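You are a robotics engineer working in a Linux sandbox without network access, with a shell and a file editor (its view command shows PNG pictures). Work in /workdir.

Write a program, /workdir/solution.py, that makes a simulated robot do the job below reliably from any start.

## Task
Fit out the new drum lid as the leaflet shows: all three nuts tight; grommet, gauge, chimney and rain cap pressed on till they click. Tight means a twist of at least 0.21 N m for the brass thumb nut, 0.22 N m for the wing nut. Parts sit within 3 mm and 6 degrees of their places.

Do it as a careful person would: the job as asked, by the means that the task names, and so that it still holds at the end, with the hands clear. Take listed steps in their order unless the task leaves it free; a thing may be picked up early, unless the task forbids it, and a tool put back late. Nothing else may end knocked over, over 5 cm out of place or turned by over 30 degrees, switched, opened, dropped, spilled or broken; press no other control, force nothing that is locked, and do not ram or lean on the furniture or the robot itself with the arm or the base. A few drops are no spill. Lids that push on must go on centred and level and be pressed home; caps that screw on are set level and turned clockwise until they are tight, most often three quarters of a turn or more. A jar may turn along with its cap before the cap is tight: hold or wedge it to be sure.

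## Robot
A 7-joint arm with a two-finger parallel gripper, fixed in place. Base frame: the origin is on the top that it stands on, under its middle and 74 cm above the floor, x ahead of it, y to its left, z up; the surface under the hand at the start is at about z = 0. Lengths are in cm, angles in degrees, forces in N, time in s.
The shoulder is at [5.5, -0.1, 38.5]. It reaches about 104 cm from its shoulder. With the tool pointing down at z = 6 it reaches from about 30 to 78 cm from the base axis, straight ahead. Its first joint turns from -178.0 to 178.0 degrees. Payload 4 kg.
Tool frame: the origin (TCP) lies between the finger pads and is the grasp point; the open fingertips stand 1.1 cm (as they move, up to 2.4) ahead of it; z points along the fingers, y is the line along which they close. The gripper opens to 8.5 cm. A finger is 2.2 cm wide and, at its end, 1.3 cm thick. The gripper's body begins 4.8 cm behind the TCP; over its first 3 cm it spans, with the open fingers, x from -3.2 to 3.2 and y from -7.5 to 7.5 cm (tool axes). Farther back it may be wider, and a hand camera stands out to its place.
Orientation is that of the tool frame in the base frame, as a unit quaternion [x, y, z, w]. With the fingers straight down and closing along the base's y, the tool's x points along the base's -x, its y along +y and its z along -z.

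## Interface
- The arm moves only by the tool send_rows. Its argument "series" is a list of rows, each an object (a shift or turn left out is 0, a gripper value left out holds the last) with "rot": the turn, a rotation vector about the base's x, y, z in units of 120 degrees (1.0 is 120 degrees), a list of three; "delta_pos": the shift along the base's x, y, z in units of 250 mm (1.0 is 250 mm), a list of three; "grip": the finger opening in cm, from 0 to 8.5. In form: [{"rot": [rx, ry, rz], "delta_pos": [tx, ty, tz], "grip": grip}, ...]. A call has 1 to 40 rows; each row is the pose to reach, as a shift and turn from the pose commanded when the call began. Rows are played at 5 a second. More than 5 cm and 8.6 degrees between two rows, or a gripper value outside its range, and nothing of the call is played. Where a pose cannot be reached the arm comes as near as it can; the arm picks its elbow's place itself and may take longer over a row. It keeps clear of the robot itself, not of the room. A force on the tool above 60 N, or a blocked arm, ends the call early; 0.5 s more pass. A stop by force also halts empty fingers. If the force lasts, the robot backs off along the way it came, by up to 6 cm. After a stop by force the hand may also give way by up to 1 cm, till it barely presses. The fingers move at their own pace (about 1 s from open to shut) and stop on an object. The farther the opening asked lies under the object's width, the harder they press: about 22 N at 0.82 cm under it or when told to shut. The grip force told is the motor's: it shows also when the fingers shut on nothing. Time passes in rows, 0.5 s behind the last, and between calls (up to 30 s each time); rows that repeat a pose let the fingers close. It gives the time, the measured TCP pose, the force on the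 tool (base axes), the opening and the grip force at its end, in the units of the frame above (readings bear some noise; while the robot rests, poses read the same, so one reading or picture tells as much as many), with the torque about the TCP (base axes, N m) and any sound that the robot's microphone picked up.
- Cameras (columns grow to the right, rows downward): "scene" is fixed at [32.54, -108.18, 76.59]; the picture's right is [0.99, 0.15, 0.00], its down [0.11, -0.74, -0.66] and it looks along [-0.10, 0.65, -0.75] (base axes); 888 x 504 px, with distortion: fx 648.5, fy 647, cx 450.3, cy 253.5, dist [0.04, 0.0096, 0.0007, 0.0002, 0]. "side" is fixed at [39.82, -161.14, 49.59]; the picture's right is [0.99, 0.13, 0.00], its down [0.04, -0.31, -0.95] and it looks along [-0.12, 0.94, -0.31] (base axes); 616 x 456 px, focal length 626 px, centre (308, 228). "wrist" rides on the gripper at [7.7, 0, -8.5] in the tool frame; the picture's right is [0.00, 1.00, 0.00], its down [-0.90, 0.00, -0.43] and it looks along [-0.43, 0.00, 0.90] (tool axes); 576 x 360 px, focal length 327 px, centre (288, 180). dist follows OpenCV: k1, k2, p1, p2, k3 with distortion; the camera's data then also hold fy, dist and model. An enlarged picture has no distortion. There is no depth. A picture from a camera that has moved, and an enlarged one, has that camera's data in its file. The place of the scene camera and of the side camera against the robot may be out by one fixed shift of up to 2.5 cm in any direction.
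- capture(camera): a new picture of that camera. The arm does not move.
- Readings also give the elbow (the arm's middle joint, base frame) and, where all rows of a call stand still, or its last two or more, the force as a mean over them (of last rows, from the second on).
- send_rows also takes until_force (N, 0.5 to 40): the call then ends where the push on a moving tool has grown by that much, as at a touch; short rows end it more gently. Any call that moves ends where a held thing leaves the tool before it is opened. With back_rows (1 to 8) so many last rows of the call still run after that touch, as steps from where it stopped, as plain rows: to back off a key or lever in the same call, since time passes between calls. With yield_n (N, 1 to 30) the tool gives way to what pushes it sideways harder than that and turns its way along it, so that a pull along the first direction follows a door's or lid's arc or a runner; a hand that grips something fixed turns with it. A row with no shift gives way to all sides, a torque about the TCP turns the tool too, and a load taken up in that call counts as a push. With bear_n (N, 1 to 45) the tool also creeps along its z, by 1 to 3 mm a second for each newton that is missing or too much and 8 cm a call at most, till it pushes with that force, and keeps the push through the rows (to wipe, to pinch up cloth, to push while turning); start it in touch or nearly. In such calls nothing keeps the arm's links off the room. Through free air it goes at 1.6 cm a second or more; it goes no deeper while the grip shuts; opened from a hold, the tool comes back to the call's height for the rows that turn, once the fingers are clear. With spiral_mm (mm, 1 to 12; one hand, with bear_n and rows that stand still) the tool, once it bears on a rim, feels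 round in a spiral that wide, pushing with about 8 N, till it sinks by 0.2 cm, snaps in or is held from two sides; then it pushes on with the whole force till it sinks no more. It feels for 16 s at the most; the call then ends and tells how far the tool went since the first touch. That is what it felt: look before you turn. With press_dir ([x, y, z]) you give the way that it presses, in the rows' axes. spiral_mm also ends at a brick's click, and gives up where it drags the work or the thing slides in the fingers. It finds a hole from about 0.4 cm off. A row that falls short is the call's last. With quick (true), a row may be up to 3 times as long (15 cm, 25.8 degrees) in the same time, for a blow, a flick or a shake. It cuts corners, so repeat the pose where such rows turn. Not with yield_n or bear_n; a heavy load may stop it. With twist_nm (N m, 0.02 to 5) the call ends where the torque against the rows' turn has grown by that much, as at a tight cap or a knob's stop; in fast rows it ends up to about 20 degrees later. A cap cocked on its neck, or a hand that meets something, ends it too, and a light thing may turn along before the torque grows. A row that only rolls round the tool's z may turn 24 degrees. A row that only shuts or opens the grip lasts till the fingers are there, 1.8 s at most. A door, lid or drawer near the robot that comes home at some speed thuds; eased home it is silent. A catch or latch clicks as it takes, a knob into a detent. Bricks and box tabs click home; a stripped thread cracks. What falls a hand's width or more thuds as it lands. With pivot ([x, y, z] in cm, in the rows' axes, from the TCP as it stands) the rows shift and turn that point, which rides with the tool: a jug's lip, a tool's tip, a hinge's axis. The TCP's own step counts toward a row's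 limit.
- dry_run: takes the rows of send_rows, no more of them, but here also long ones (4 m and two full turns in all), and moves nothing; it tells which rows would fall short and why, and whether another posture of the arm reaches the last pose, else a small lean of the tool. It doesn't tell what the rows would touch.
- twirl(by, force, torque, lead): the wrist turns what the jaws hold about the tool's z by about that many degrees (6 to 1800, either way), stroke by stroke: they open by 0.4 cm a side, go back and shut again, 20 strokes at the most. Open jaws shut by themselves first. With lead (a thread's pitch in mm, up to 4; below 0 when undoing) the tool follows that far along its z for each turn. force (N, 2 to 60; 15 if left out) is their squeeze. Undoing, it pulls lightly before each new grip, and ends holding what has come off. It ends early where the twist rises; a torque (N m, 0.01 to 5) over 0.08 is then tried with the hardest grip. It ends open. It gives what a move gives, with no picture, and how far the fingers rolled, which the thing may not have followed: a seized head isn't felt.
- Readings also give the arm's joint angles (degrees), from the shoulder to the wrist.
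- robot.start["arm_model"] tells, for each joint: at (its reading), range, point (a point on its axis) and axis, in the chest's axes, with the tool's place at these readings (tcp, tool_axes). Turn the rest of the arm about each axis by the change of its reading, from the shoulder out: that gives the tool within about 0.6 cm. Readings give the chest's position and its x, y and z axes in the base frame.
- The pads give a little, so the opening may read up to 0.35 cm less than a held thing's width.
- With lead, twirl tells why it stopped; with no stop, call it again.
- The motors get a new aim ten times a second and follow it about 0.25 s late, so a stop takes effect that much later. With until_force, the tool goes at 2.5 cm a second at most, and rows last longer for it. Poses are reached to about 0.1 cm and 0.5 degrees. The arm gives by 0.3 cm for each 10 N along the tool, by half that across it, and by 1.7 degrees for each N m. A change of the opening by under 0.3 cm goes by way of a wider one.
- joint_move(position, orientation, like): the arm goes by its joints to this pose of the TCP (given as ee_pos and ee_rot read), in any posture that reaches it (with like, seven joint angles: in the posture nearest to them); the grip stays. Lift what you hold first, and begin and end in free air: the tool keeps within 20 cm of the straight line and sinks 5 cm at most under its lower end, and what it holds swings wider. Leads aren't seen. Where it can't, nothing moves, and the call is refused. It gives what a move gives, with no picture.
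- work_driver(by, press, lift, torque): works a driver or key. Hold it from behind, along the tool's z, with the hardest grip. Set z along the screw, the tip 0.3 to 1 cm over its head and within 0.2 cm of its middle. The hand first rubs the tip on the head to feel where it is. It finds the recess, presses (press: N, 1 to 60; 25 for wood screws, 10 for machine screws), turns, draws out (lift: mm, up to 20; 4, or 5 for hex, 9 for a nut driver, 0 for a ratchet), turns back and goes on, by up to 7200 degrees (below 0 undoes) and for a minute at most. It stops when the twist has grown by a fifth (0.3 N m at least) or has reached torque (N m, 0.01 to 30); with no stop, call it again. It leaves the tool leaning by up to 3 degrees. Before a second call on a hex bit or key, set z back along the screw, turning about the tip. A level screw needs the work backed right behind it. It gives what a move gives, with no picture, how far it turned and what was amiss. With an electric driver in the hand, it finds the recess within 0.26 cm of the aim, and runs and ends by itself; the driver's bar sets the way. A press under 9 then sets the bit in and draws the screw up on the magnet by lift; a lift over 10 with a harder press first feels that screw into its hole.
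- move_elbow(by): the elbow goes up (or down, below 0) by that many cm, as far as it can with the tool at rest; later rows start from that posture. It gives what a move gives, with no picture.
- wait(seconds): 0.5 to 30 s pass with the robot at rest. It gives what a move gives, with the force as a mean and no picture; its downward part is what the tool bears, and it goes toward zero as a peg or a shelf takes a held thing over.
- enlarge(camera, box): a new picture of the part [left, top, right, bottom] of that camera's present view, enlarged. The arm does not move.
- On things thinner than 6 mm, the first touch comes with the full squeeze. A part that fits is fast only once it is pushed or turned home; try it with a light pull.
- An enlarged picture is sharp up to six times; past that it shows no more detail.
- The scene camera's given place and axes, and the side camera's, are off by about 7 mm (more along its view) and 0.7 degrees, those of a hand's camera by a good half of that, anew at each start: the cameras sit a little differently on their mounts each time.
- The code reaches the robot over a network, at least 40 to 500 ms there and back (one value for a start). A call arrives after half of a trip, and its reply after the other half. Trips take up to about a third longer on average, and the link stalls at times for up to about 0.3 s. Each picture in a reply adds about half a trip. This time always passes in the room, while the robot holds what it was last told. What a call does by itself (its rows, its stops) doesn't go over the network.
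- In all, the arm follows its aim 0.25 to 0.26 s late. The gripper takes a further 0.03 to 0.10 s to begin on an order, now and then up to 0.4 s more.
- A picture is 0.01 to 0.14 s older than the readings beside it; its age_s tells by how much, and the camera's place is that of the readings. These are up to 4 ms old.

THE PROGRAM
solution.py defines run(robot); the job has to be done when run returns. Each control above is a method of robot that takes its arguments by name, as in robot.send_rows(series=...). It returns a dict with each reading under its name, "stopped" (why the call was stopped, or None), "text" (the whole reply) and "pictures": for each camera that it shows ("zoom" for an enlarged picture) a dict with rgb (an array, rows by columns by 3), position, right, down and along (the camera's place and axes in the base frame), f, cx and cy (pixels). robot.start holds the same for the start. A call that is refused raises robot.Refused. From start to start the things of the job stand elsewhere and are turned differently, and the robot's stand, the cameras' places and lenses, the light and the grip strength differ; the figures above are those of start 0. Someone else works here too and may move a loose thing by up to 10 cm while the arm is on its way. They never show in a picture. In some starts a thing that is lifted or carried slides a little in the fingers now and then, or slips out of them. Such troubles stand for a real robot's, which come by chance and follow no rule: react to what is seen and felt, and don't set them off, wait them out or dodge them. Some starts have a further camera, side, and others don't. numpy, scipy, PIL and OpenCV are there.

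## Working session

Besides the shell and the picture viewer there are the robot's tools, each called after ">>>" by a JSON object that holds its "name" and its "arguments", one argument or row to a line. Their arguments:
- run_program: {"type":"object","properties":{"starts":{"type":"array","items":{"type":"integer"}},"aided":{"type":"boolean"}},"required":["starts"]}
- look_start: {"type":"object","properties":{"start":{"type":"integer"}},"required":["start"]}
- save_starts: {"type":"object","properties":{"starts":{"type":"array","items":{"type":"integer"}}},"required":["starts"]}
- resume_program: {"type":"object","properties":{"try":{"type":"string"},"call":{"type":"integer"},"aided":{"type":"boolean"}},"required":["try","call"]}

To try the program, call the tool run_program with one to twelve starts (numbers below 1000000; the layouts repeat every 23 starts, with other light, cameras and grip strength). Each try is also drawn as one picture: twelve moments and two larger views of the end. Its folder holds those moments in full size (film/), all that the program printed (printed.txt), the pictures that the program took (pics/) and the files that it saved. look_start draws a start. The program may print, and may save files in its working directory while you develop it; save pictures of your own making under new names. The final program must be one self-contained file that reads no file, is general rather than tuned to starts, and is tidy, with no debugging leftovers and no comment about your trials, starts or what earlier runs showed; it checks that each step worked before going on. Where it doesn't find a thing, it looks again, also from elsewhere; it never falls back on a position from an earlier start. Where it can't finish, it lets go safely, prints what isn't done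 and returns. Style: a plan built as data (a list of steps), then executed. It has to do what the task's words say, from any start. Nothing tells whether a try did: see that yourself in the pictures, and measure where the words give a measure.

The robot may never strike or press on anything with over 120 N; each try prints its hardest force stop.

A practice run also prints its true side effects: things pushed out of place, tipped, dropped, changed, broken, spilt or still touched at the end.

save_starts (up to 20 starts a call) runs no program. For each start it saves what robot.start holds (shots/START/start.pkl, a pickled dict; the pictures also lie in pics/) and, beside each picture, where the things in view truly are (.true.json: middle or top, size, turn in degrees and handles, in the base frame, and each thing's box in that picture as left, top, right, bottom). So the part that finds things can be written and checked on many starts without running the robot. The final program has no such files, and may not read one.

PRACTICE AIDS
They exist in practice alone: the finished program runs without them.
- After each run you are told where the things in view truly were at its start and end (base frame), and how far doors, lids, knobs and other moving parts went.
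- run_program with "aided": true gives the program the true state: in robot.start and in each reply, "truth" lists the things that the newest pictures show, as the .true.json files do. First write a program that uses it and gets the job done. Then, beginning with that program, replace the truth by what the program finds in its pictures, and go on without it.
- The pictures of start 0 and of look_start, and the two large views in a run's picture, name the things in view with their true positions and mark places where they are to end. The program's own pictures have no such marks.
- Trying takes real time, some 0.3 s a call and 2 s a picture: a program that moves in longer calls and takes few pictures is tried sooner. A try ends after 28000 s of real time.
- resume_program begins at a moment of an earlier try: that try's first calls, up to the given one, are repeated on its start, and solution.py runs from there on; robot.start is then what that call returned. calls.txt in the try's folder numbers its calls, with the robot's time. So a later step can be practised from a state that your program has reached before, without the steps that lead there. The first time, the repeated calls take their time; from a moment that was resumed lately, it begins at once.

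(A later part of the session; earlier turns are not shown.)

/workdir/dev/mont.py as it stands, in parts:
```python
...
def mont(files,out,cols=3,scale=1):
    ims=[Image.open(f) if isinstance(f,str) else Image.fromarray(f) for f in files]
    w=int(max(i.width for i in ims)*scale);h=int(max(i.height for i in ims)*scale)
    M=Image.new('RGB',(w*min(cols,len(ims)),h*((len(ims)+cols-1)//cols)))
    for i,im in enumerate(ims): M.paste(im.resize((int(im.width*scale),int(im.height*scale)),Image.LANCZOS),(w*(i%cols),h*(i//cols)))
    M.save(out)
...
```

```bash
cd /workdir; ls; ls dev runs; cat dev/p1_motion.py; cat dev/rec.py; cat dev/meas.py; cat dev/mont.py
```

```text
dev
pics
runs
shots
solution.py
start0
dev:
base0.py
meas.py
mont.py
p1_motion.py
rec.py

runs:
001_start0
003_start0
004_start0
005_start0
006_start0
007_start0
008_start23
009_start23
010_start1
010_start2
010_start3
010_start4
010_start5
010_start6
010_start7
010_start8
import itertools
from dataclasses import dataclass, field

import cv2
import numpy as np
from scipy import ndimage
from scipy.optimize import least_squares
from scipy.spatial.transform import Rotation

UP = np.array([0.0, 0.0, 1.0])


# ---------------------------------------------------------------- geometry

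def unit(v):
    return v / np.maximum(np.linalg.norm(v, axis=-1, keepdims=True), 1e-9)


def turn(rotvec):
    """Rotation matrix of a rotation vector given in degrees."""
    return Rotation.from_rotvec(rotvec, degrees=True).as_matrix()


def spin(angle):
    return turn(UP * angle)


def rotvec_of(matrix):
    return Rotation.from_matrix(matrix).as_rotvec(degrees=True)


def wrap(angle, period=360.0):
    return (angle + period / 2) % period - period / 2


def bearing(v):
    return float(np.degrees(np.arctan2(v[1], v[0])))


def at_height(p, z):
    return np.array([p[0], p[1], z])


def tool_axes(yaw, lean=0.0):
    """Fingers down, camera towards yaw; a positive lean swings the fingers towards yaw."""
    return spin(yaw) @ turn([0, -lean, 0]) @ np.diag([1.0, -1.0, -1.0])


def fingertip(opening):
    """How far the fingertips stand ahead of the TCP at this opening."""
    return np.sqrt(5.7 ** 2 - (opening / 2 - 0.6) ** 2) - 3.3


# ---- development only: record every picture's circumstances
import pickle as _pickle
class Recorder:
    def __init__(s, robot):
        s._r = robot; s.start = robot.start; s.Refused = robot.Refused; s.last = robot.start; s.log = []; s.tag = ''
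        s.calls = open('trace.txt', 'w')
    def __getattr__(s, name):
        def call(**kw):
            r = getattr(s._r, name)(**kw)
            if 'ee_pos' in r:
                s.last = r
                print(name, len(kw.get('series', [])), {k: v for k, v in kw.items() if k != 'series'}, 't', r['t'], r['ee_pos'], 'F', r.get('mean force', r['ft_force']), r['wrist_torque'], 'g', r['grip_width'], r['finger_force'], r['joint angles'], r.get('heard', ''), (r['stopped'] or '')[:60], [k for k in r if 'reach' in k], file=s.calls, flush=True)
            for cam, pic in r.get('pictures', {}).items():
                s.log.append(dict(tag=s.tag, cam=kw.get('camera'), pic={k: v for k, v in pic.items() if k != 'rgb'}, p=s.last['ee_pos'], q=s.last['ee_rot'], grip=s.last['grip_width'], truth=r.get('truth'), t=s.last['t']))
                print('picture', len(s.log) - 1, s.tag, file=s.calls, flush=True)
                _pickle.dump(s.log, open('log.pkl', 'wb'))
            return r
        return call
import numpy as np, pickle, cv2
from scipy.spatial.transform import Rotation as Rot
from scipy.optimize import least_squares
from scipy import ndimage as ndi
class V:
    off=0.5
    def __init__(s,pic):
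        s.rgb=pic['rgb']; s.im=pic['rgb'].astype(np.float32); s.p0=np.array(pic['position'],float)
        s.A0=Rot.from_matrix(np.array([pic['right'],pic['down'],pic['along']],float).T).as_matrix()
        s.f=pic['f']; s.c=np.array([pic['cx'],pic['cy']]); s.mount(np.zeros(6))
    def mount(s,m):
        s.p=s.p0+s.A0@m[:3]; s.A=s.A0@Rot.from_rotvec(m[3:6],degrees=True).as_matrix()
    def proj(s,P):
        q=(np.asarray(P)-s.p)@s.A; return s.f*q[...,:2]/q[...,2:]+s.c-s.off
    def ray(s,uv):
        q=(np.asarray(uv,float)+s.off-s.c)/s.f; return np.concatenate([q,np.ones_like(q[...,:1])],-1)@s.A.T
    def plane(s,uv,z):
        d=s.ray(uv); return s.p+d*((z-s.p[2])/d[...,2:])
    def samp(s,P):
        uv=s.proj(P).astype(np.float32); return cv2.remap(s.im,uv[...,0],uv[...,1],cv2.INTER_LINEAR,borderValue=(np.nan,)*3)
    def top(s,c,half,z,res=.02):
        g=np.arange(-half,half,res); X,Y=np.meshgrid(c[0]+g,c[1]-g); return np.nan_to_num(s.samp(np.stack([X,Y,X*0+z],-1))).astype(np.uint8)
    def edges(s,c,r,w,sign=0,n=60):
        a=np.arange(n)*2*np.pi/n; u=np.stack([np.cos(a),np.sin(a),0*a],1)
        px=np.linalg.norm(c-s.p)/s.f; rs=np.arange(r-w,r+w,px/3)
        pr=s.samp(c+u[:,None]*rs[None,:,None]); ok=np.isfinite(pr).all((1,2))
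        g=ndi.gaussian_filter1d(np.nan_to_num(pr),2,axis=1,order=1)
        m=np.linalg.norm(g,axis=2) if sign==0 else sign*g.sum(2)
        k=m[:,1:-1].argmax(1)+1; i=np.arange(n); d=(m[i,k-1]-m[i,k+1])/(2*(m[i,k-1]-2*m[i,k]+m[i,k+1])-1e-9)
        rr=rs[k]+np.clip(d,-1,1)*px/3; ok&=m[i,k]>1
        return s.proj(c+u*rr[:,None])[ok]
import sys
from PIL import Image
def mont(files,out,cols=3,scale=1):
    ims=[Image.open(f) if isinstance(f,str) else Image.fromarray(f) for f in files]
    w=int(max(i.width for i in ims)*scale);h=int(max(i.height for i in ims)*scale)
    M=Image.new('RGB',(w*min(cols,len(ims)),h*((len(ims)+cols-1)//cols)))
    for i,im in enumerate(ims): M.paste(im.resize((int(im.width*scale),int(im.height*scale)),Image.LANCZOS),(w*(i%cols),h*(i//cols)))
    M.save(out)
if __name__=='__main__': mont(sys.argv[3:],sys.argv[1],int(sys.argv[2]))
```

```bash
cd /workdir; cat solution.py; ls runs/010_start3 runs/010_start3/film; ls runs/010_start3/pics | head -80
```

```text
import itertools
from dataclasses import dataclass, field

import cv2
import numpy as np
from scipy import ndimage
from scipy.optimize import least_squares
from scipy.spatial.transform import Rotation

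UP = np.array([0.0, 0.0, 1.0])


# ---------------------------------------------------------------- geometry

def unit(v):
    return v / np.maximum(np.linalg.norm(v, axis=-1, keepdims=True), 1e-9)


def turn(rotvec):
    """Rotation matrix of a rotation vector given in degrees."""
    return Rotation.from_rotvec(rotvec, degrees=True).as_matrix()


def spin(angle):
    return turn(UP * angle)


def rotvec_of(matrix):
    return Rotation.from_matrix(matrix).as_rotvec(degrees=True)


def wrap(angle, period=360.0):
    return (angle + period / 2) % period - period / 2


def bearing(v):
    return float(np.degrees(np.arctan2(v[1], v[0])))


def at_height(p, z):
    return np.array([p[0], p[1], z])


def tool_axes(yaw, lean=0.0):
    """Fingers down, camera towards yaw; a positive lean swings the fingers towards yaw."""
    return spin(yaw) @ turn([0, -lean, 0]) @ np.diag([1.0, -1.0, -1.0])


def fingertip(opening):
    """How far the fingertips stand ahead of the TCP at this opening."""
    return np.sqrt(5.7 ** 2 - (opening / 2 - 0.6) ** 2) - 3.3


# ---- development only: record every picture's circumstances
import pickle as _pickle
class Recorder:
    def __init__(s, robot):
        s._r = robot; s.start = robot.start; s.Refused = robot.Refused; s.last = robot.start; s.log = []; s.tag = ''
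        s.calls = open('trace.txt', 'w')
    def __getattr__(s, name):
        def call(**kw):
            r = getattr(s._r, name)(**kw)
            if 'ee_pos' in r:
                s.last = r
                print(name, len(kw.get('series', [])), {k: v for k, v in kw.items() if k != 'series'}, 't', r['t'], r['ee_pos'], 'F', r.get('mean force', r['ft_force']), r['wrist_torque'], 'g', r['grip_width'], r['finger_force'], r['joint angles'], r.get('heard', ''), (r['stopped'] or '')[:60], [k for k in r if 'reach' in k], file=s.calls, flush=True)
            for cam, pic in r.get('pictures', {}).items():
                s.log.append(dict(tag=s.tag, cam=kw.get('camera'), pic={k: v for k, v in pic.items() if k != 'rgb'}, p=s.last['ee_pos'], q=s.last['ee_rot'], grip=s.last['grip_width'], truth=r.get('truth'), t=s.last['t']))
                print('picture', len(s.log) - 1, s.tag, file=s.calls, flush=True)
                _pickle.dump(s.log, open('log.pkl', 'wb'))
            return r
        return call
np.set_printoptions(suppress=True,precision=2)
CAM=np.array([7.7,0,-8.5]); AL=np.array([-.43,0,.903])
class Arm:
    def __init__(s,r): s.r=r
    p=property(lambda s:np.array(s.r.last['ee_pos'])); R=property(lambda s:Rotation.from_quat(s.r.last['ee_rot']).as_matrix()); w=property(lambda s:s.r.last['grip_width'])
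    def rows(s,way,grip=None,step=4.5,hold=1):
        p,R=s.p,s.R; out=[]
        for q,S in way:
            S=R if S is None else S; w=rotvec_of(S@R.T); n=int(np.ceil(max(1e-3,np.linalg.norm(q-p)/step,np.linalg.norm(w)/8.3)))
            out+=[(p+(q-p)*k/n,turn(w*k/n)@R) for k in range(1,n+1)]; p,R=np.array(q),S
        out+=out[-1:]*hold
        return [dict(delta_pos=list((q-s.p)/25),rot=list(rotvec_of(S@s.R.T)/120),**({} if grip is None else dict(grip=grip))) for q,S in out]
    def go(s,p,R=None,**kw):
        r=s.r.send_rows(series=s.rows([(np.array(p,float),R)],**kw))
        if r['stopped']: print('  STOP',r['t'],s.p,r['stopped'][:50])
        return r
    def snap(s,tag,P=None,half=3):
        s.r.tag=tag
        if P is None: return s.r.capture(camera='wrist')
        v=s.R.T@(P-s.p)-CAM; d=v@AL; u=288+327*v[1]/d; w=180+327*(v@[-.903,0,-.43])/d; h=max(30,327*half/d)
        return s.r.enlarge(camera='wrist',box=[int(max(0,u-1.6*h)),int(max(0,w-h)),int(min(576,u+1.6*h)),int(min(360,w+h))])
    def view(s,tag,P,yaw,lean,dist):
        R=tool_axes(yaw,lean); s.go(P-R@(CAM+dist*AL),R,hold=2,grip=8.5); return s.snap(tag)
G={'spacer':(1.8,1.1),'handle':(2.6,.1),'thumb':(2.9,.5),'disc':(7.4,-.15),'washer':(2.2,-.1),'wing':(1.45,.6),'grommet':(2.6,1),'gauge':(4.7,5),'chimney':(4.4,4.5),'cap':(5.5,.6)}
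def run(robot):
    r=Recorder(robot); a=Arm(r); rng=np.random.default_rng(int(abs(a.p[0])*100))
    a.go(at_height(a.p,max(34,a.p[2])),hold=0); a.go([25,-45,34],tool_axes(-60))
    T=r.capture(camera='scene')['truth']
    L=np.array([t for t in T if t['name']=='new drum lid'][0]['centre']); L[2]=4.5; az=bearing(L)
    for dy,lean,d in ((-70,15,33),(0,0,33),(70,15,33),(0,15,21)): a.view('lid',L,az+dy,lean,d)
    seen={}
    for c in ([33,-54,1],[43,-60,1]):
        for t in a.view('board',np.array(c,float),-55,22,40)['truth']: seen[t['name'],round(t['centre'][0])]=t
    for name in rng.permutation(list(G))[:6]:
        c=[t for t in seen.values() if name in t['name']]
        if not c: continue
        t=c[0]; w,bite=G[name]; foot=at_height(t['centre'],t['foot_top_z'][0]); far=np.hypot(*foot[:2])
        lean=34 if far>80 else 18 if name=='thumb' and far>76 else 0
        yaw={'handle':-45,'wing':-45,'disc':-135,'gauge':-90}.get(name,-60); R=tool_axes(yaw,lean)
        P=foot+UP*(bite+1.1*np.sin(np.radians(lean)))-R[:,2]*fingertip(w); mid=np.array(t['centre']); h=max(2.5,max(t['size'])*.65)
        a.go(at_height(a.p,max(a.p[2],18)),hold=0)
        a.go(P+UP*11-R[:,0]*7,R,grip=min(8.5,w+2),hold=2); q=a.snap('near1 '+name,mid,h)
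        a.go(P+UP*8,R,hold=2); q=a.snap('near2 '+name,mid,h)
        now=[u for u in q['truth'] if u['name']==t['name'] and np.linalg.norm(np.array(u['centre'])-mid)<.25]
        if not now: print('MOVED',name,[u['centre'] for u in q['truth'] if u['name']==t['name']]); continue
        a.go(P,R,step=2,hold=2); a.go(P,R,hold=2); a.go(a.p,grip=0); rel=a.R.T@(mid-a.p)
        def state(tag):
            q=a.snap(tag+' '+name,a.p+a.R@rel,h); u=[u for u in q['truth'] if u['name']==t['name']]
            u=min(u,key=lambda u:np.linalg.norm(np.array(u['centre'])-a.p)) if u else None
            print(tag,name,'g',a.w,*(('slide',a.R.T@(u['centre']-a.p)-rel,'tilt',u['tilt']) if u else ('gone',)))
        up=11-foot[2]; a.go(P+UP*up,step=3); state('lifted')
        if a.w<.3: continue
        H=at_height(L+[*rng.uniform(-4,4,2),0],a.p[2]); a.go(H,tool_axes(yaw+(0 if not lean else -40),lean),step=3); state('carried')
        if a.w<.3: continue
        k=rng.uniform(.1,.85); a.go(H+(P+UP*up-H)*k,step=3); state('back')
        a.go(a.p,grip=min(8.5,w+1)); a.go(a.p+UP*8,hold=0)
    for c in (L,[26,-46,1],[35,-56,1],[43,-60,1]): a.view('after',np.array(c,float),-55,22,38)
    r.tag='after'; r.capture(camera='scene')
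runs/010_start3:
calls.txt
film
film.png
log.pkl
pics
printed.txt
solution.py
trace.txt

runs/010_start3/film:
00_0s.png
01_5s.png
02_17s.png
03_22s.png
04_35s.png
05_41s.png
06_54s.png
07_62s.png
08_74s.png
09_79s.png
10_89s.png
11_89s.png
000_scene.json
000_scene.png
000_side.json
000_side.png
000_wrist.json
000_wrist.png
003_scene.json
003_scene.png
005_wrist.json
005_wrist.png
008_wrist.json
008_wrist.png
010_wrist.json
010_wrist.png
013_wrist.json
013_wrist.png
015_wrist.json
015_wrist.png
017_wrist.json
017_wrist.png
021_zoom.json
021_zoom.png
023_zoom.json
023_zoom.png
029_zoom.json
029_zoom.png
032_zoom.json
032_zoom.png
034_zoom.json
034_zoom.png
040_zoom.json
040_zoom.png
042_zoom.json
042_zoom.png
048_zoom.json
048_zoom.png
051_zoom.json
051_zoom.png
053_zoom.json
053_zoom.png
059_zoom.json
059_zoom.png
061_zoom.json
061_zoom.png
064_zoom.json
064_zoom.png
067_zoom.json
067_zoom.png
070_zoom.json
070_zoom.png
073_zoom.json
073_zoom.png
076_zoom.json
076_zoom.png
079_zoom.json
079_zoom.png
081_wrist.json
081_wrist.png
084_wrist.json
084_wrist.png
086_wrist.json
086_wrist.png
088_wrist.json
088_wrist.png
089_scene.json
089_scene.png
```

View /workdir/runs/010_start3/film.png

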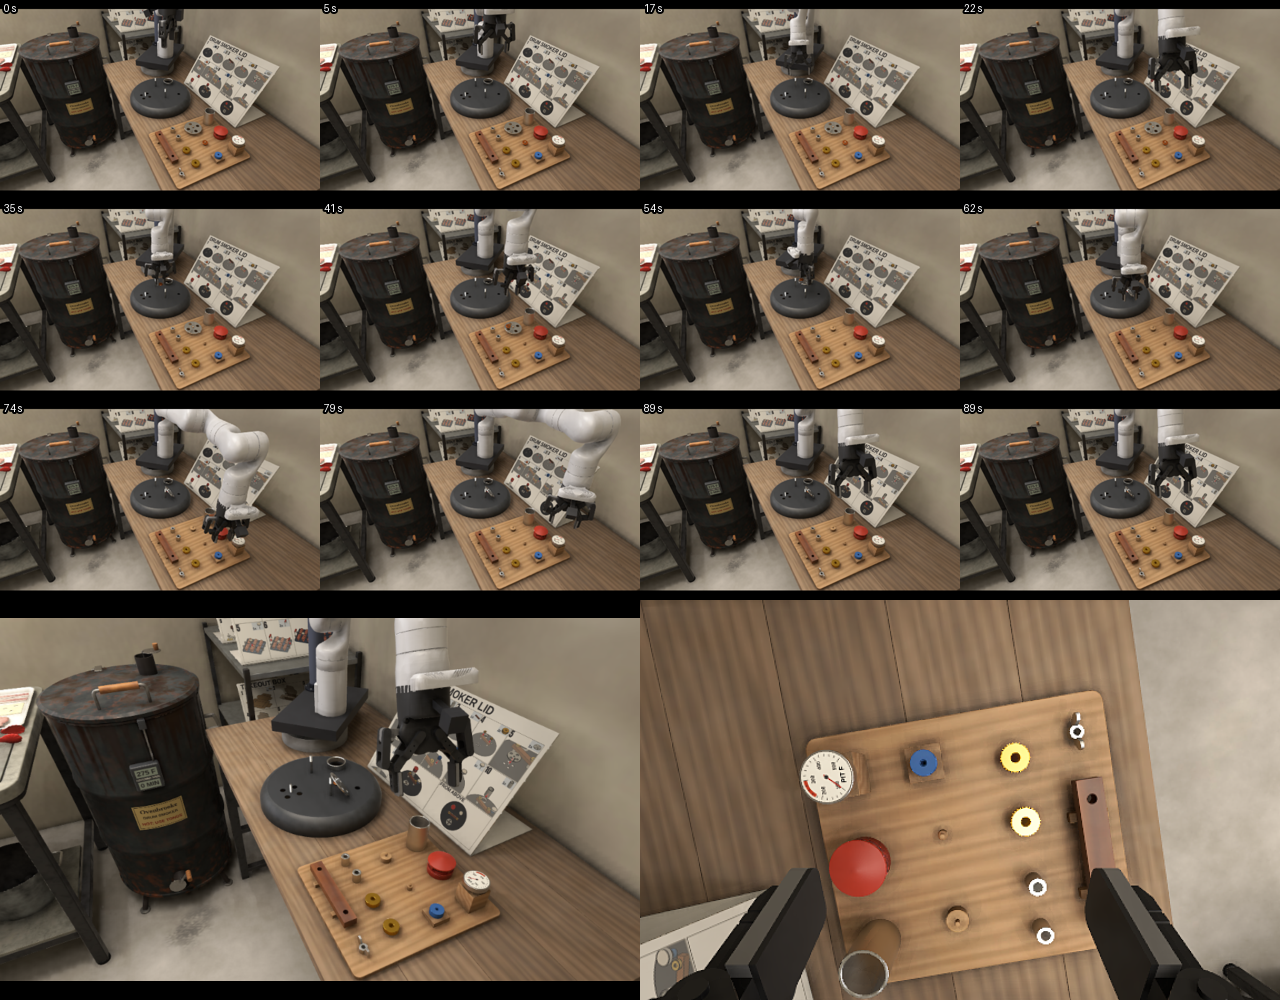

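```bash
cd /workdir; cat runs/010_start3/printed.txt; cut -c1-200 runs/010_start3/trace.txt | head -90
```

```text
lifted washer g 2.03 slide [ 0.06 -0.14  0.  ] tilt 0
carried washer g 2.03 slide [ 0.13 -0.11 -0.02] tilt 1
back washer g 2.03 slide [ 0.05 -0.05 -0.07] tilt 0
lifted disc g 7.4 slide [ 0.03 -0.04  0.07] tilt 1
carried disc g 7.4 slide [0.08 0.04 0.04] tilt 1
back disc g 7.4 slide [0.06 0.02 0.01] tilt 1
MOVED spacer []
MOVED handle []
MOVED grommet []
MOVED gauge []
send_rows 1 {} t 0.8 [20.33, -37.58, 34.33] F [0.21, -0.14, -0.3] [0.0, -0.01, 0.01] g 8.53 0.0 [-65.3, 16.3, 5.1, 99.3, -1.6, 64.4, -109.0]   []
send_rows 16 {} t 4.7 [25.01, -44.95, 33.98] F [0.1, -0.6, -0.6] [-0.02, 0.01, 0.0] g 8.53 0.0 [-79.4, 29.0, -19.5, 82.3, 9.9, 70.5, -1.2]   []
picture 0 
send_rows 12 {} t 7.8 [13.84, -32.23, 26.76] F [-0.29, -0.04, -0.23] [0.01, -0.03, 0.01] g 8.53 0.2 [-60.2, 11.5, 3.3, 125.6, 21.6, 40.1, -88.4]   []
picture 1 lid
send_rows 11 {} t 10.8 [16.88, -37.79, 25.79] F [0.03, 0.15, -0.26] [-0.04, 0.04, 0.02] g 8.53 0.0 [-87.8, 23.5, -18.6, 108.6, 9.8, 49.6, -1.4]   []
picture 2 lid
send_rows 11 {} t 13.7 [15.11, -31.44, 26.84] F [0.13, 0.07, 0.09] [-0.01, 0.0, -0.01] g 8.53 0.1 [-126.1, 20.7, -47.9, 120.8, 0.3, 43.4, 84.4]   []
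picture 3 lid
send_rows 11 {} t 16.7 [13.56, -30.54, 14.91] F [0.0, -0.3, -0.34] [0.0, 0.0, 0.03] g 8.53 0.1 [-90.0, 28.1, -12.7, 144.5, -16.7, -7.1, 30.9]   []
picture 4 lid
send_rows 10 {} t 19.6 [32.34, -52.61, 30.15] F [0.64, -0.32, 0.31] [0.03, 0.0, -0.03] g 8.53 0.1 [-60.8, 29.2, 7.1, 92.3, -12.3, 37.7, 19.7]   []
picture 5 board
send_rows 5 {} t 21.4 [41.98, -58.8, 30.21] F [0.41, -0.22, -0.07] [0.0, 0.0, -0.04] g 8.53 0.1 [-55.1, 41.6, 8.3, 69.1, -9.8, 48.0, 10.3]   []
picture 6 board
send_rows 1 {} t 22.3 [41.97, -58.8, 30.21] F [0.14, 0.06, 0.03] [-0.02, -0.04, -0.05] g 8.53 0.0 [-55.1, 41.5, 8.3, 69.2, -9.8, 48.0, 10.3]   []
send_rows 6 {} t 24.1 [38.81, -50.25, 15.21] F [-0.17, 0.12, -0.75] [0.0, 0.01, 0.04] g 4.24 0.2 [-51.9, 53.6, 10.2, 70.3, -9.6, 57.0, 3.3]   []
picture 7 near1 washer
send_rows 4 {} t 25.6 [42.38, -55.55, 11.98] F [0.37, -0.21, -0.01] [0.04, 0.0, 0.01] g 4.24 0.1 [-53.3, 64.7, 10.1, 51.0, -10.5, 65.1, 2.1]   []
picture 8 near2 washer
send_rows 6 {} t 27.6 [42.54, -55.82, 4.51] F [0.16, 0.24, -0.13] [0.0, 0.0, 0.0] g 4.24 0.0 [-53.3, 71.7, 10.0, 49.7, -10.9, 59.6, 2.0]   []
send_rows 3 {} t 28.8 [42.51, -55.87, 4.38] F [0.02, 0.41, -0.1] [-0.01, 0.02, -0.01] g 4.24 0.1 [-53.2, 71.4, 10.0, 50.6, -10.9, 58.4, 2.1]   []
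send_rows 2 {} t 30.4 [42.46, -55.85, 4.33] F [-0.19, -0.16, 0.27] [0.03, 0.02, -0.01] g 2.03 37.3 [-53.4, 71.4, 9.8, 50.8, -11.0, 58.2, 2.4]   []
send_rows 4 {} t 31.8 [42.31, -55.97, 13.43] F [-0.1, -0.6, -0.3] [0.0, 0.01, 0.01] g 2.03 37.8 [-53.4, 63.9, 10.3, 50.1, -10.1, 66.5, 2.1]   []
picture 9 lifted washer
send_rows 13 {} t 35.2 [15.6, -34.7, 13.41] F [0.3, -0.7, 0.6] [0.01, 0.02, -0.04] g 2.03 37.8 [-70.3, 34.3, 6.2, 122.6, -8.9, 23.8, 23.6]   []
picture 10 carried washer
send_rows 9 {} t 37.8 [33.8, -49.53, 13.16] F [0.3, 0.4, -0.4] [0.05, 0.04, 0.01] g 2.03 37.9 [-55.5, 51.5, 9.7, 79.7, -10.1, 49.4, 8.2]   []
picture 11 back washer
send_rows 2 {} t 39.1 [33.81, -49.54, 13.19] F [0.05, 0.03, -0.21] [0.03, -0.01, -0.01] g 3.24 0.0 [-55.6, 51.7, 9.7, 79.3, -10.1, 49.9, 8.2] thud  []
send_rows 2 {} t 40.1 [33.96, -49.43, 21.52] F [-0.3, -0.1, -0.1] [-0.01, 0.03, -0.02] g 3.24 0.0 [-54.9, 44.9, 10.8, 75.8, -8.9, 60.1, 7.0]   []
send_rows 1 {} t 40.9 [33.99, -49.45, 21.48] F [0.34, 0.05, 0.25] [0.01, 0.01, 0.0] g 3.24 0.1 [-54.8, 45.0, 10.8, 75.7, -8.9, 60.2, 7.0]   []
send_rows 12 {} t 43.9 [41.26, -44.64, 14.36] F [0.19, -0.11, -0.2] [0.02, 0.0, 0.03] g 8.52 0.0 [-36.6, 52.9, 28.6, 79.2, -27.7, 55.1, -63.7]   []
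picture 12 near1 disc
send_rows 4 {} t 45.4 [36.22, -49.7, 11.31] F [-0.19, -0.09, -0.09] [-0.01, 0.0, -0.03] g 8.52 0.0 [-45.0, 56.5, 26.9, 77.1, -28.6, 52.8, -56.0]   []
picture 13 near2 disc
send_rows 6 {} t 47.4 [35.93, -49.57, 3.72] F [0.07, 0.03, -0.4] [-0.01, -0.02, 0.0] g 8.52 0.0 [-45.9, 63.8, 24.8, 77.3, -31.2, 45.8, -54.9]   []
send_rows 3 {} t 48.6 [36.11, -49.5, 3.49] F [-0.21, -0.27, -0.09] [0.01, -0.03, -0.02] g 8.52 0.1 [-46.2, 63.9, 24.2, 77.3, -31.4, 45.5, -54.1]   []
send_rows 2 {} t 50.0 [36.11, -49.5, 3.53] F [-0.02, 0.37, -0.05] [0.01, 0.04, 0.01] g 7.4 36.7 [-46.2, 63.9, 24.3, 77.2, -31.3, 45.6, -54.2]   []
send_rows 4 {} t 51.5 [36.1, -49.45, 12.5] F [0.2, 0.2, -1.1] [-0.01, -0.01, -0.02] g 7.4 37.3 [-44.7, 55.4, 27.4, 77.1, -28.0, 54.2, -56.3]   []
picture 14 lifted disc
send_rows 10 {} t 54.2 [16.79, -30.67, 12.37] F [0.2, -1.0, -1.3] [0.02, -0.04, -0.04] g 7.4 36.4 [-57.0, 34.6, 18.8, 130.0, -33.4, 19.9, -30.7]   []
picture 15 carried disc
send_rows 3 {} t 55.6 [19.86, -33.97, 12.24] F [0.1, 1.0, -0.4] [-0.03, -0.01, -0.02] g 7.4 37.0 [-52.4, 37.5, 21.9, 122.4, -32.2, 25.7, -35.6]   []
picture 16 back disc
send_rows 2 {} t 56.9 [19.86, -33.96, 12.25] F [-0.08, 0.17, 0.04] [0.0, -0.03, -0.01] g 8.39 0.0 [-52.4, 37.5, 21.9, 122.4, -32.2, 25.6, -35.6]   []
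send_rows 2 {} t 58.0 [19.86, -33.78, 20.33] F [-0.3, 1.2, 0.0] [0.03, -0.02, -0.02] g 8.39 0.1 [-45.3, 26.8, 30.6, 119.6, -22.0, 38.8, -44.6]   []
send_rows 1 {} t 58.8 [19.86, -33.79, 20.37] F [-0.13, 0.16, 0.16] [0.02, 0.05, 0.01] g 8.39 0.0 [-45.2, 26.9, 30.7, 119.4, -21.9, 39.1, -44.7]   []
send_rows 12 {} t 61.8 [24.76, -47.64, 15.42] F [0.43, -0.13, -0.61] [-0.01, 0.02, -0.01] g 3.82 0.1 [-63.7, 43.7, 7.9, 92.3, -7.7, 44.2, 15.1]   []
picture 17 near1 spacer
send_rows 4 {} t 63.3 [28.42, -53.95, 12.5] F [0.16, -0.92, 0.27] [0.01, 0.02, 0.0] g 3.82 0.1 [-63.3, 53.9, 8.1, 75.4, -8.3, 51.2, 13.4]   []
picture 18 near2 spacer
send_rows 2 {} t 64.5 [28.25, -53.87, 18.06] F [-0.4, -0.4, -0.3] [-0.03, 0.01, 0.01] g 3.82 0.0 [-63.1, 49.1, 8.7, 74.1, -7.7, 57.3, 13.1]   []
send_rows 4 {} t 65.9 [23.53, -58.52, 15.54] F [-0.59, -0.35, -0.05] [0.01, 0.01, 0.01] g 4.64 0.0 [-71.3, 54.9, 4.7, 66.0, -4.5, 59.8, 31.4]   []
picture 19 near1 handle
send_rows 4 {} t 67.5 [28.75, -63.2, 12.12] F [0.54, -0.39, 0.2] [-0.04, -0.02, 0.01] g 4.64 0.1 [-68.6, 65.8, 5.2, 47.8, -5.2, 66.6, 27.8]   []
picture 20 near2 handle
send_rows 2 {} t 68.6 [28.98, -63.09, 18.22] F [0.1, 0.0, -0.7] [0.01, 0.02, 0.02] g 4.64 0.1 [-68.3, 61.7, 5.3, 45.3, -4.9, 73.2, 27.4]   []
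send_rows 6 {} t 70.5 [44.53, -54.61, 15.95] F [0.47, 0.33, -0.25] [0.01, -0.01, 0.0] g 4.64 0.0 [-51.8, 62.6, 8.9, 47.9, -8.5, 70.1, -1.3]   []
picture 21 near1 grommet
send_rows 4 {} t 73.6 [48.0, -60.53, 12.87] F [0.08, -0.02, 0.11] [-0.01, 0.01, 0.0] g 4.64 0.0 [-55.0, 84.4, 11.4, 3.0, -11.3, 92.0, -4.5]   []
picture 22 near2 grommet
send_rows 2 {} t 74.5 [48.01, -60.54, 12.9] F [0.5, 0.0, -0.6] [0.0, -0.02, -0.02] g 4.64 0.1 [-55.0, 84.4, 11.4, 3.0, -11.3, 91.9, -4.5]   ['out of reach, approached as far as the arm can']
send_rows 6 {} t 76.8 [53.65, -48.04, 19.0] F [-0.07, 0.73, 0.22] [0.03, 0.02, -0.01] g 6.74 0.1 [-40.8, 62.4, 14.7, 43.0, -13.6, 75.7, -38.8]   []
picture 23 near1 gauge
send_rows 4 {} t 78.8 [53.6, -55.13, 16.75] F [-0.08, -0.29, 0.31] [-0.01, -0.02, -0.03] g 6.74 0.1 [-48.6, 79.5, 14.8, 7.3, -14.8, 93.4, -39.5]   []
picture 24 near2 gauge
send_rows 14 {} t 83.4 [13.48, -30.77, 31.7] F [-0.52, 0.37, -0.01] [0.02, 0.01, 0.01] g 8.51 0.1 [-73.8, -4.7, 13.2, 134.3, -19.5, 32.5, 46.9]   []
picture 25 after
send_rows 7 {} t 85.5 [25.03, -44.67, 28.34] F [0.28, -0.34, -0.2] [0.01, -0.02, 0.01] g 8.51 0.0 [-59.9, 19.6, 14.1, 112.9, -23.5, 29.2, 35.8]   []
picture 26 after
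send_rows 5 {} t 87.3 [33.97, -54.62, 27.86] F [0.64, -0.86, 0.07] [0.02, 0.01, 0.01] g 8.51 0.0 [-54.5, 34.2, 16.3, 89.0, -21.7, 38.0, 26.5]   []
picture 27 after
send_rows 5 {} t 89.1 [42.21, -58.46, 28.25] F [0.38, -0.22, 0.29] [0.02, 0.01, 0.0] g 8.51 0.1 [-49.6, 42.8, 18.3, 72.2, -20.8, 45.6, 17.8]   []
picture 28 after
picture 29 after
```

```bash
cd /workdir; cat > dev/data.py <<'EOF'
import pickle, glob, numpy as np, os
from PIL import Image
def load(run):
    log=pickle.load(open(f'/workdir/runs/{run}/log.pkl','rb'))
    if 'rgb' in log[0]['pic']: return log
    fs=[f for f in sorted(glob.glob(f'/workdir/runs/{run}/pics/*.png'),key=lambda f:int(os.path.basename(f).split('_')[0])) if not os.path.basename(f).startswith('000_')]
    assert len(fs)>=len(log),(len(fs),len(log))
    for e,f in zip(log,fs):
        e['file']=f; e['pic']['rgb']=np.array(Image.open(f).convert('RGB'))
    return log
EOF
cd dev; python3 -c "
from data import *; from mont import mont
ims=[]
for s in range(1,9):
    L=load(f'010_start{s}')
    ims.append([e for e in L if e['tag']=='board'][1]['pic']['rgb'])
    print(s,[e['tag'] for e in L][7:])
mont(ims,'/tmp/a.png',3)
ims=[]
for s in range(1,9):
    L=load(f'010_start{s}')
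    ims.append([e for e in L if e['tag']=='after'][0]['pic']['rgb'])
mont(ims,'/tmp/b.png',3)
print(L[5]['truth'])
"
```

```text
1 ['near1 handle', 'near2 handle', 'lifted handle', 'carried handle', 'back handle', 'near1 chimney', 'near2 chimney', 'lifted chimney', 'near1 gauge', 'near2 gauge', 'lifted gauge', 'near1 wing', 'near2 wing', 'lifted wing', 'carried wing', 'back wing', 'near1 grommet', 'near2 grommet', 'lifted grommet', 'carried grommet', 'back grommet', 'near1 spacer', 'near2 spacer', 'lifted spacer', 'carried spacer', 'back spacer', 'after', 'after', 'after', 'after', 'after']
2 ['near1 gauge', 'near2 gauge', 'lifted gauge', 'carried gauge', 'back gauge', 'near1 grommet', 'near2 grommet', 'lifted grommet', 'carried grommet', 'back grommet', 'near1 cap', 'near2 cap', 'lifted cap', 'carried cap', 'back cap', 'near1 spacer', 'near2 spacer', 'lifted spacer', 'carried spacer', 'back spacer', 'near1 washer', 'near2 washer', 'lifted washer', 'carried washer', 'back washer', 'near1 disc', 'near2 disc', 'lifted disc', 'carried disc', 'back disc', 'after', 'after', 'after', 'after', 'after']
3 ['near1 washer', 'near2 washer', 'lifted washer', 'carried washer', 'back washer', 'near1 disc', 'near2 disc', 'lifted disc', 'carried disc', 'back disc', 'near1 spacer', 'near2 spacer', 'near1 handle', 'near2 handle', 'near1 grommet', 'near2 grommet', 'near1 gauge', 'near2 gauge', 'after', 'after', 'after', 'after', 'after']
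4 ['near1 grommet', 'near2 grommet', 'lifted grommet', 'carried grommet', 'back grommet', 'near1 spacer', 'near2 spacer', 'lifted spacer', 'carried spacer', 'back spacer', 'near1 gauge', 'near2 gauge', 'lifted gauge', 'carried gauge', 'back gauge', 'near1 wing', 'near2 wing', 'lifted wing', 'carried wing', 'back wing', 'near1 washer', 'near2 washer', 'lifted washer', 'carried washer', 'back washer', 'near1 handle', 'near2 handle', 'after', 'after', 'after', 'after', 'after']
5 ['near1 chimney', 'near2 chimney', 'lifted chimney', 'carried chimney', 'back chimney', 'near1 thumb', 'near2 thumb', 'lifted thumb', 'carried thumb', 'back thumb', 'near1 washer', 'near2 washer', 'lifted washer', 'carried washer', 'back washer', 'near1 grommet', 'near2 grommet', 'lifted grommet', 'carried grommet', 'back grommet', 'near1 gauge', 'near2 gauge', 'lifted gauge', 'carried gauge', 'back gauge', 'near1 disc', 'near2 disc', 'lifted disc', 'carried disc', 'back disc', 'after', 'after', 'after', 'after', 'after']
6 ['near1 gauge', 'near2 gauge', 'lifted gauge', 'carried gauge', 'back gauge', 'near1 wing', 'near2 wing', 'lifted wing', 'carried wing', 'back wing', 'near1 handle', 'near2 handle', 'lifted handle', 'near1 washer', 'near2 washer', 'lifted washer', 'near1 spacer', 'near2 spacer', 'lifted spacer', 'carried spacer', 'back spacer', 'near1 disc', 'near2 disc', 'after', 'after', 'after', 'after', 'after']
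7 ['near1 grommet', 'near2 grommet', 'lifted grommet', 'carried grommet', 'back grommet', 'near1 wing', 'near2 wing', 'lifted wing', 'carried wing', 'back wing', 'near1 disc', 'near2 disc', 'lifted disc', 'carried disc', 'back disc', 'near1 thumb', 'near2 thumb', 'lifted thumb', 'carried thumb', 'back thumb', 'near1 cap', 'near2 cap', 'lifted cap', 'carried cap', 'back cap', 'near1 handle', 'near2 handle', 'lifted handle', 'after', 'after', 'after', 'after', 'after']
8 ['near1 washer', 'near2 washer', 'lifted washer', 'carried washer', 'back washer', 'near1 spacer', 'near2 spacer', 'lifted spacer', 'carried spacer', 'back spacer', 'near1 cap', 'near2 cap', 'lifted cap', 'carried cap', 'back cap', 'near1 disc', 'near2 disc', 'lifted disc', 'carried disc', 'back disc', 'near1 grommet', 'near2 grommet', 'lifted grommet', 'near1 wing', 'near2 wing', 'lifted wing', 'carried wing', 'back wing', 'after', 'after', 'after', 'after', 'after']
[{'name': 'new drum lid', 'centre': [15.1, -33.2, 5.0], 'size': [32.0, 32.0, 9.9], 'yaw': -44.0, 'tilt': 0, 'foot_top_z': [0.0, 9.9]}, {'name': 'steel spacer', 'centre': [28.3, -53.7, 2.2], 'size': [1.8, 1.8, 2.4], 'yaw': -45.0, 'tilt': 0, 'foot_top_z': [1.0, 3.4]}, {'name': 'steel spacer', 'centre': [31.8, -57.3, 2.2], 'size': [1.8, 1.8, 2.4], 'yaw': -45.0, 'tilt': 0, 'foot_top_z': [1.0, 3.4]}, {'name': 'wooden handle bar', 'centre': [28.6, -63.3, 2.8], 'size': [15.6, 2.6, 1.6], 'yaw': -45.0, 'tilt': 0, 'foot_top_z': [2.0, 3.6]}, {'name': 'damper disc', 'centre': [36.1, -49.5, 2.9], 'size': [7.4, 7.4, 1.3], 'yaw': -45.0, 'tilt': 0, 'foot_top_z': [2.2, 3.5]}, {'name': 'copper washer', 'centre': [42.4, -55.9, 2.2], 'size': [2.2, 2.2, 0.4], 'yaw': -45.0, 'tilt': 0, 'foot_top_z': [2.0, 2.4]}, {'name': 'brass thumb nut', 'centre': [36.4, -61.9, 1.8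], 'size': [2.9, 2.9, 1.5], 'yaw': -45.0, 'tilt': 0, 'foot_top_z': [1.0, 2.5]}, {'name': 'brass thumb nut', 'centre': [41.0, -66.5, 1.8], 'size': [2.9, 2.9, 1.5], 'yaw': -45.0, 'tilt': 0, 'foot_top_z': [1.0, 2.5]}, {'name': 'wing nut', 'centre': [37.5, -72.1, 2.1], 'size': [3.8, 1.5, 2.2], 'yaw': -45.0, 'tilt': 0, 'foot_top_z': [1.0, 3.2]}, {'name': 'chimney pipe', 'centre': [41.4, -42.8, 4.5], 'size': [4.4, 4.4, 7.0], 'yaw': -45.0, 'tilt': 0, 'foot_top_z': [1.0, 8.0]}, {'name': 'red rain cap', 'centre': [47.4, -48.8, 3.0], 'size': [5.6, 5.6, 4.0], 'yaw': -45.0, 'tilt': 0, 'foot_top_z': [1.0, 5.0]}, {'name': 'blue grommet', 'centre': [48.1, -60.8, 2.4], 'size': [2.6, 2.6, 2.0], 'yaw': -45.0, 'tilt': 0, 'foot_top_z': [1.4, 3.4]}, {'name': 'pit gauge', 'centre': [53.7, -55.2, 4.5], 'size': [4.7, 4.7, 6.1], 'yaw': -45.0, 'tilt': 0, 'foot_top_z': [1.4, 7.5]}, {'name': 'hardware board', 'centre': [39.2, -56.9, 2.8], 'size': [27.0, 31.0, 5.6], 'yaw': -45.0, 'tilt': 0, 'foot_top_z': [0.0, 5.6]}, {'name': 'leaflet', 'centre': [47.6, -23.0, 13.3], 'size': [42.0, 19.3, 26.5], 'yaw': -43.0, 'tilt': 0, 'foot_top_z': [0.0, 26.5]}]
```

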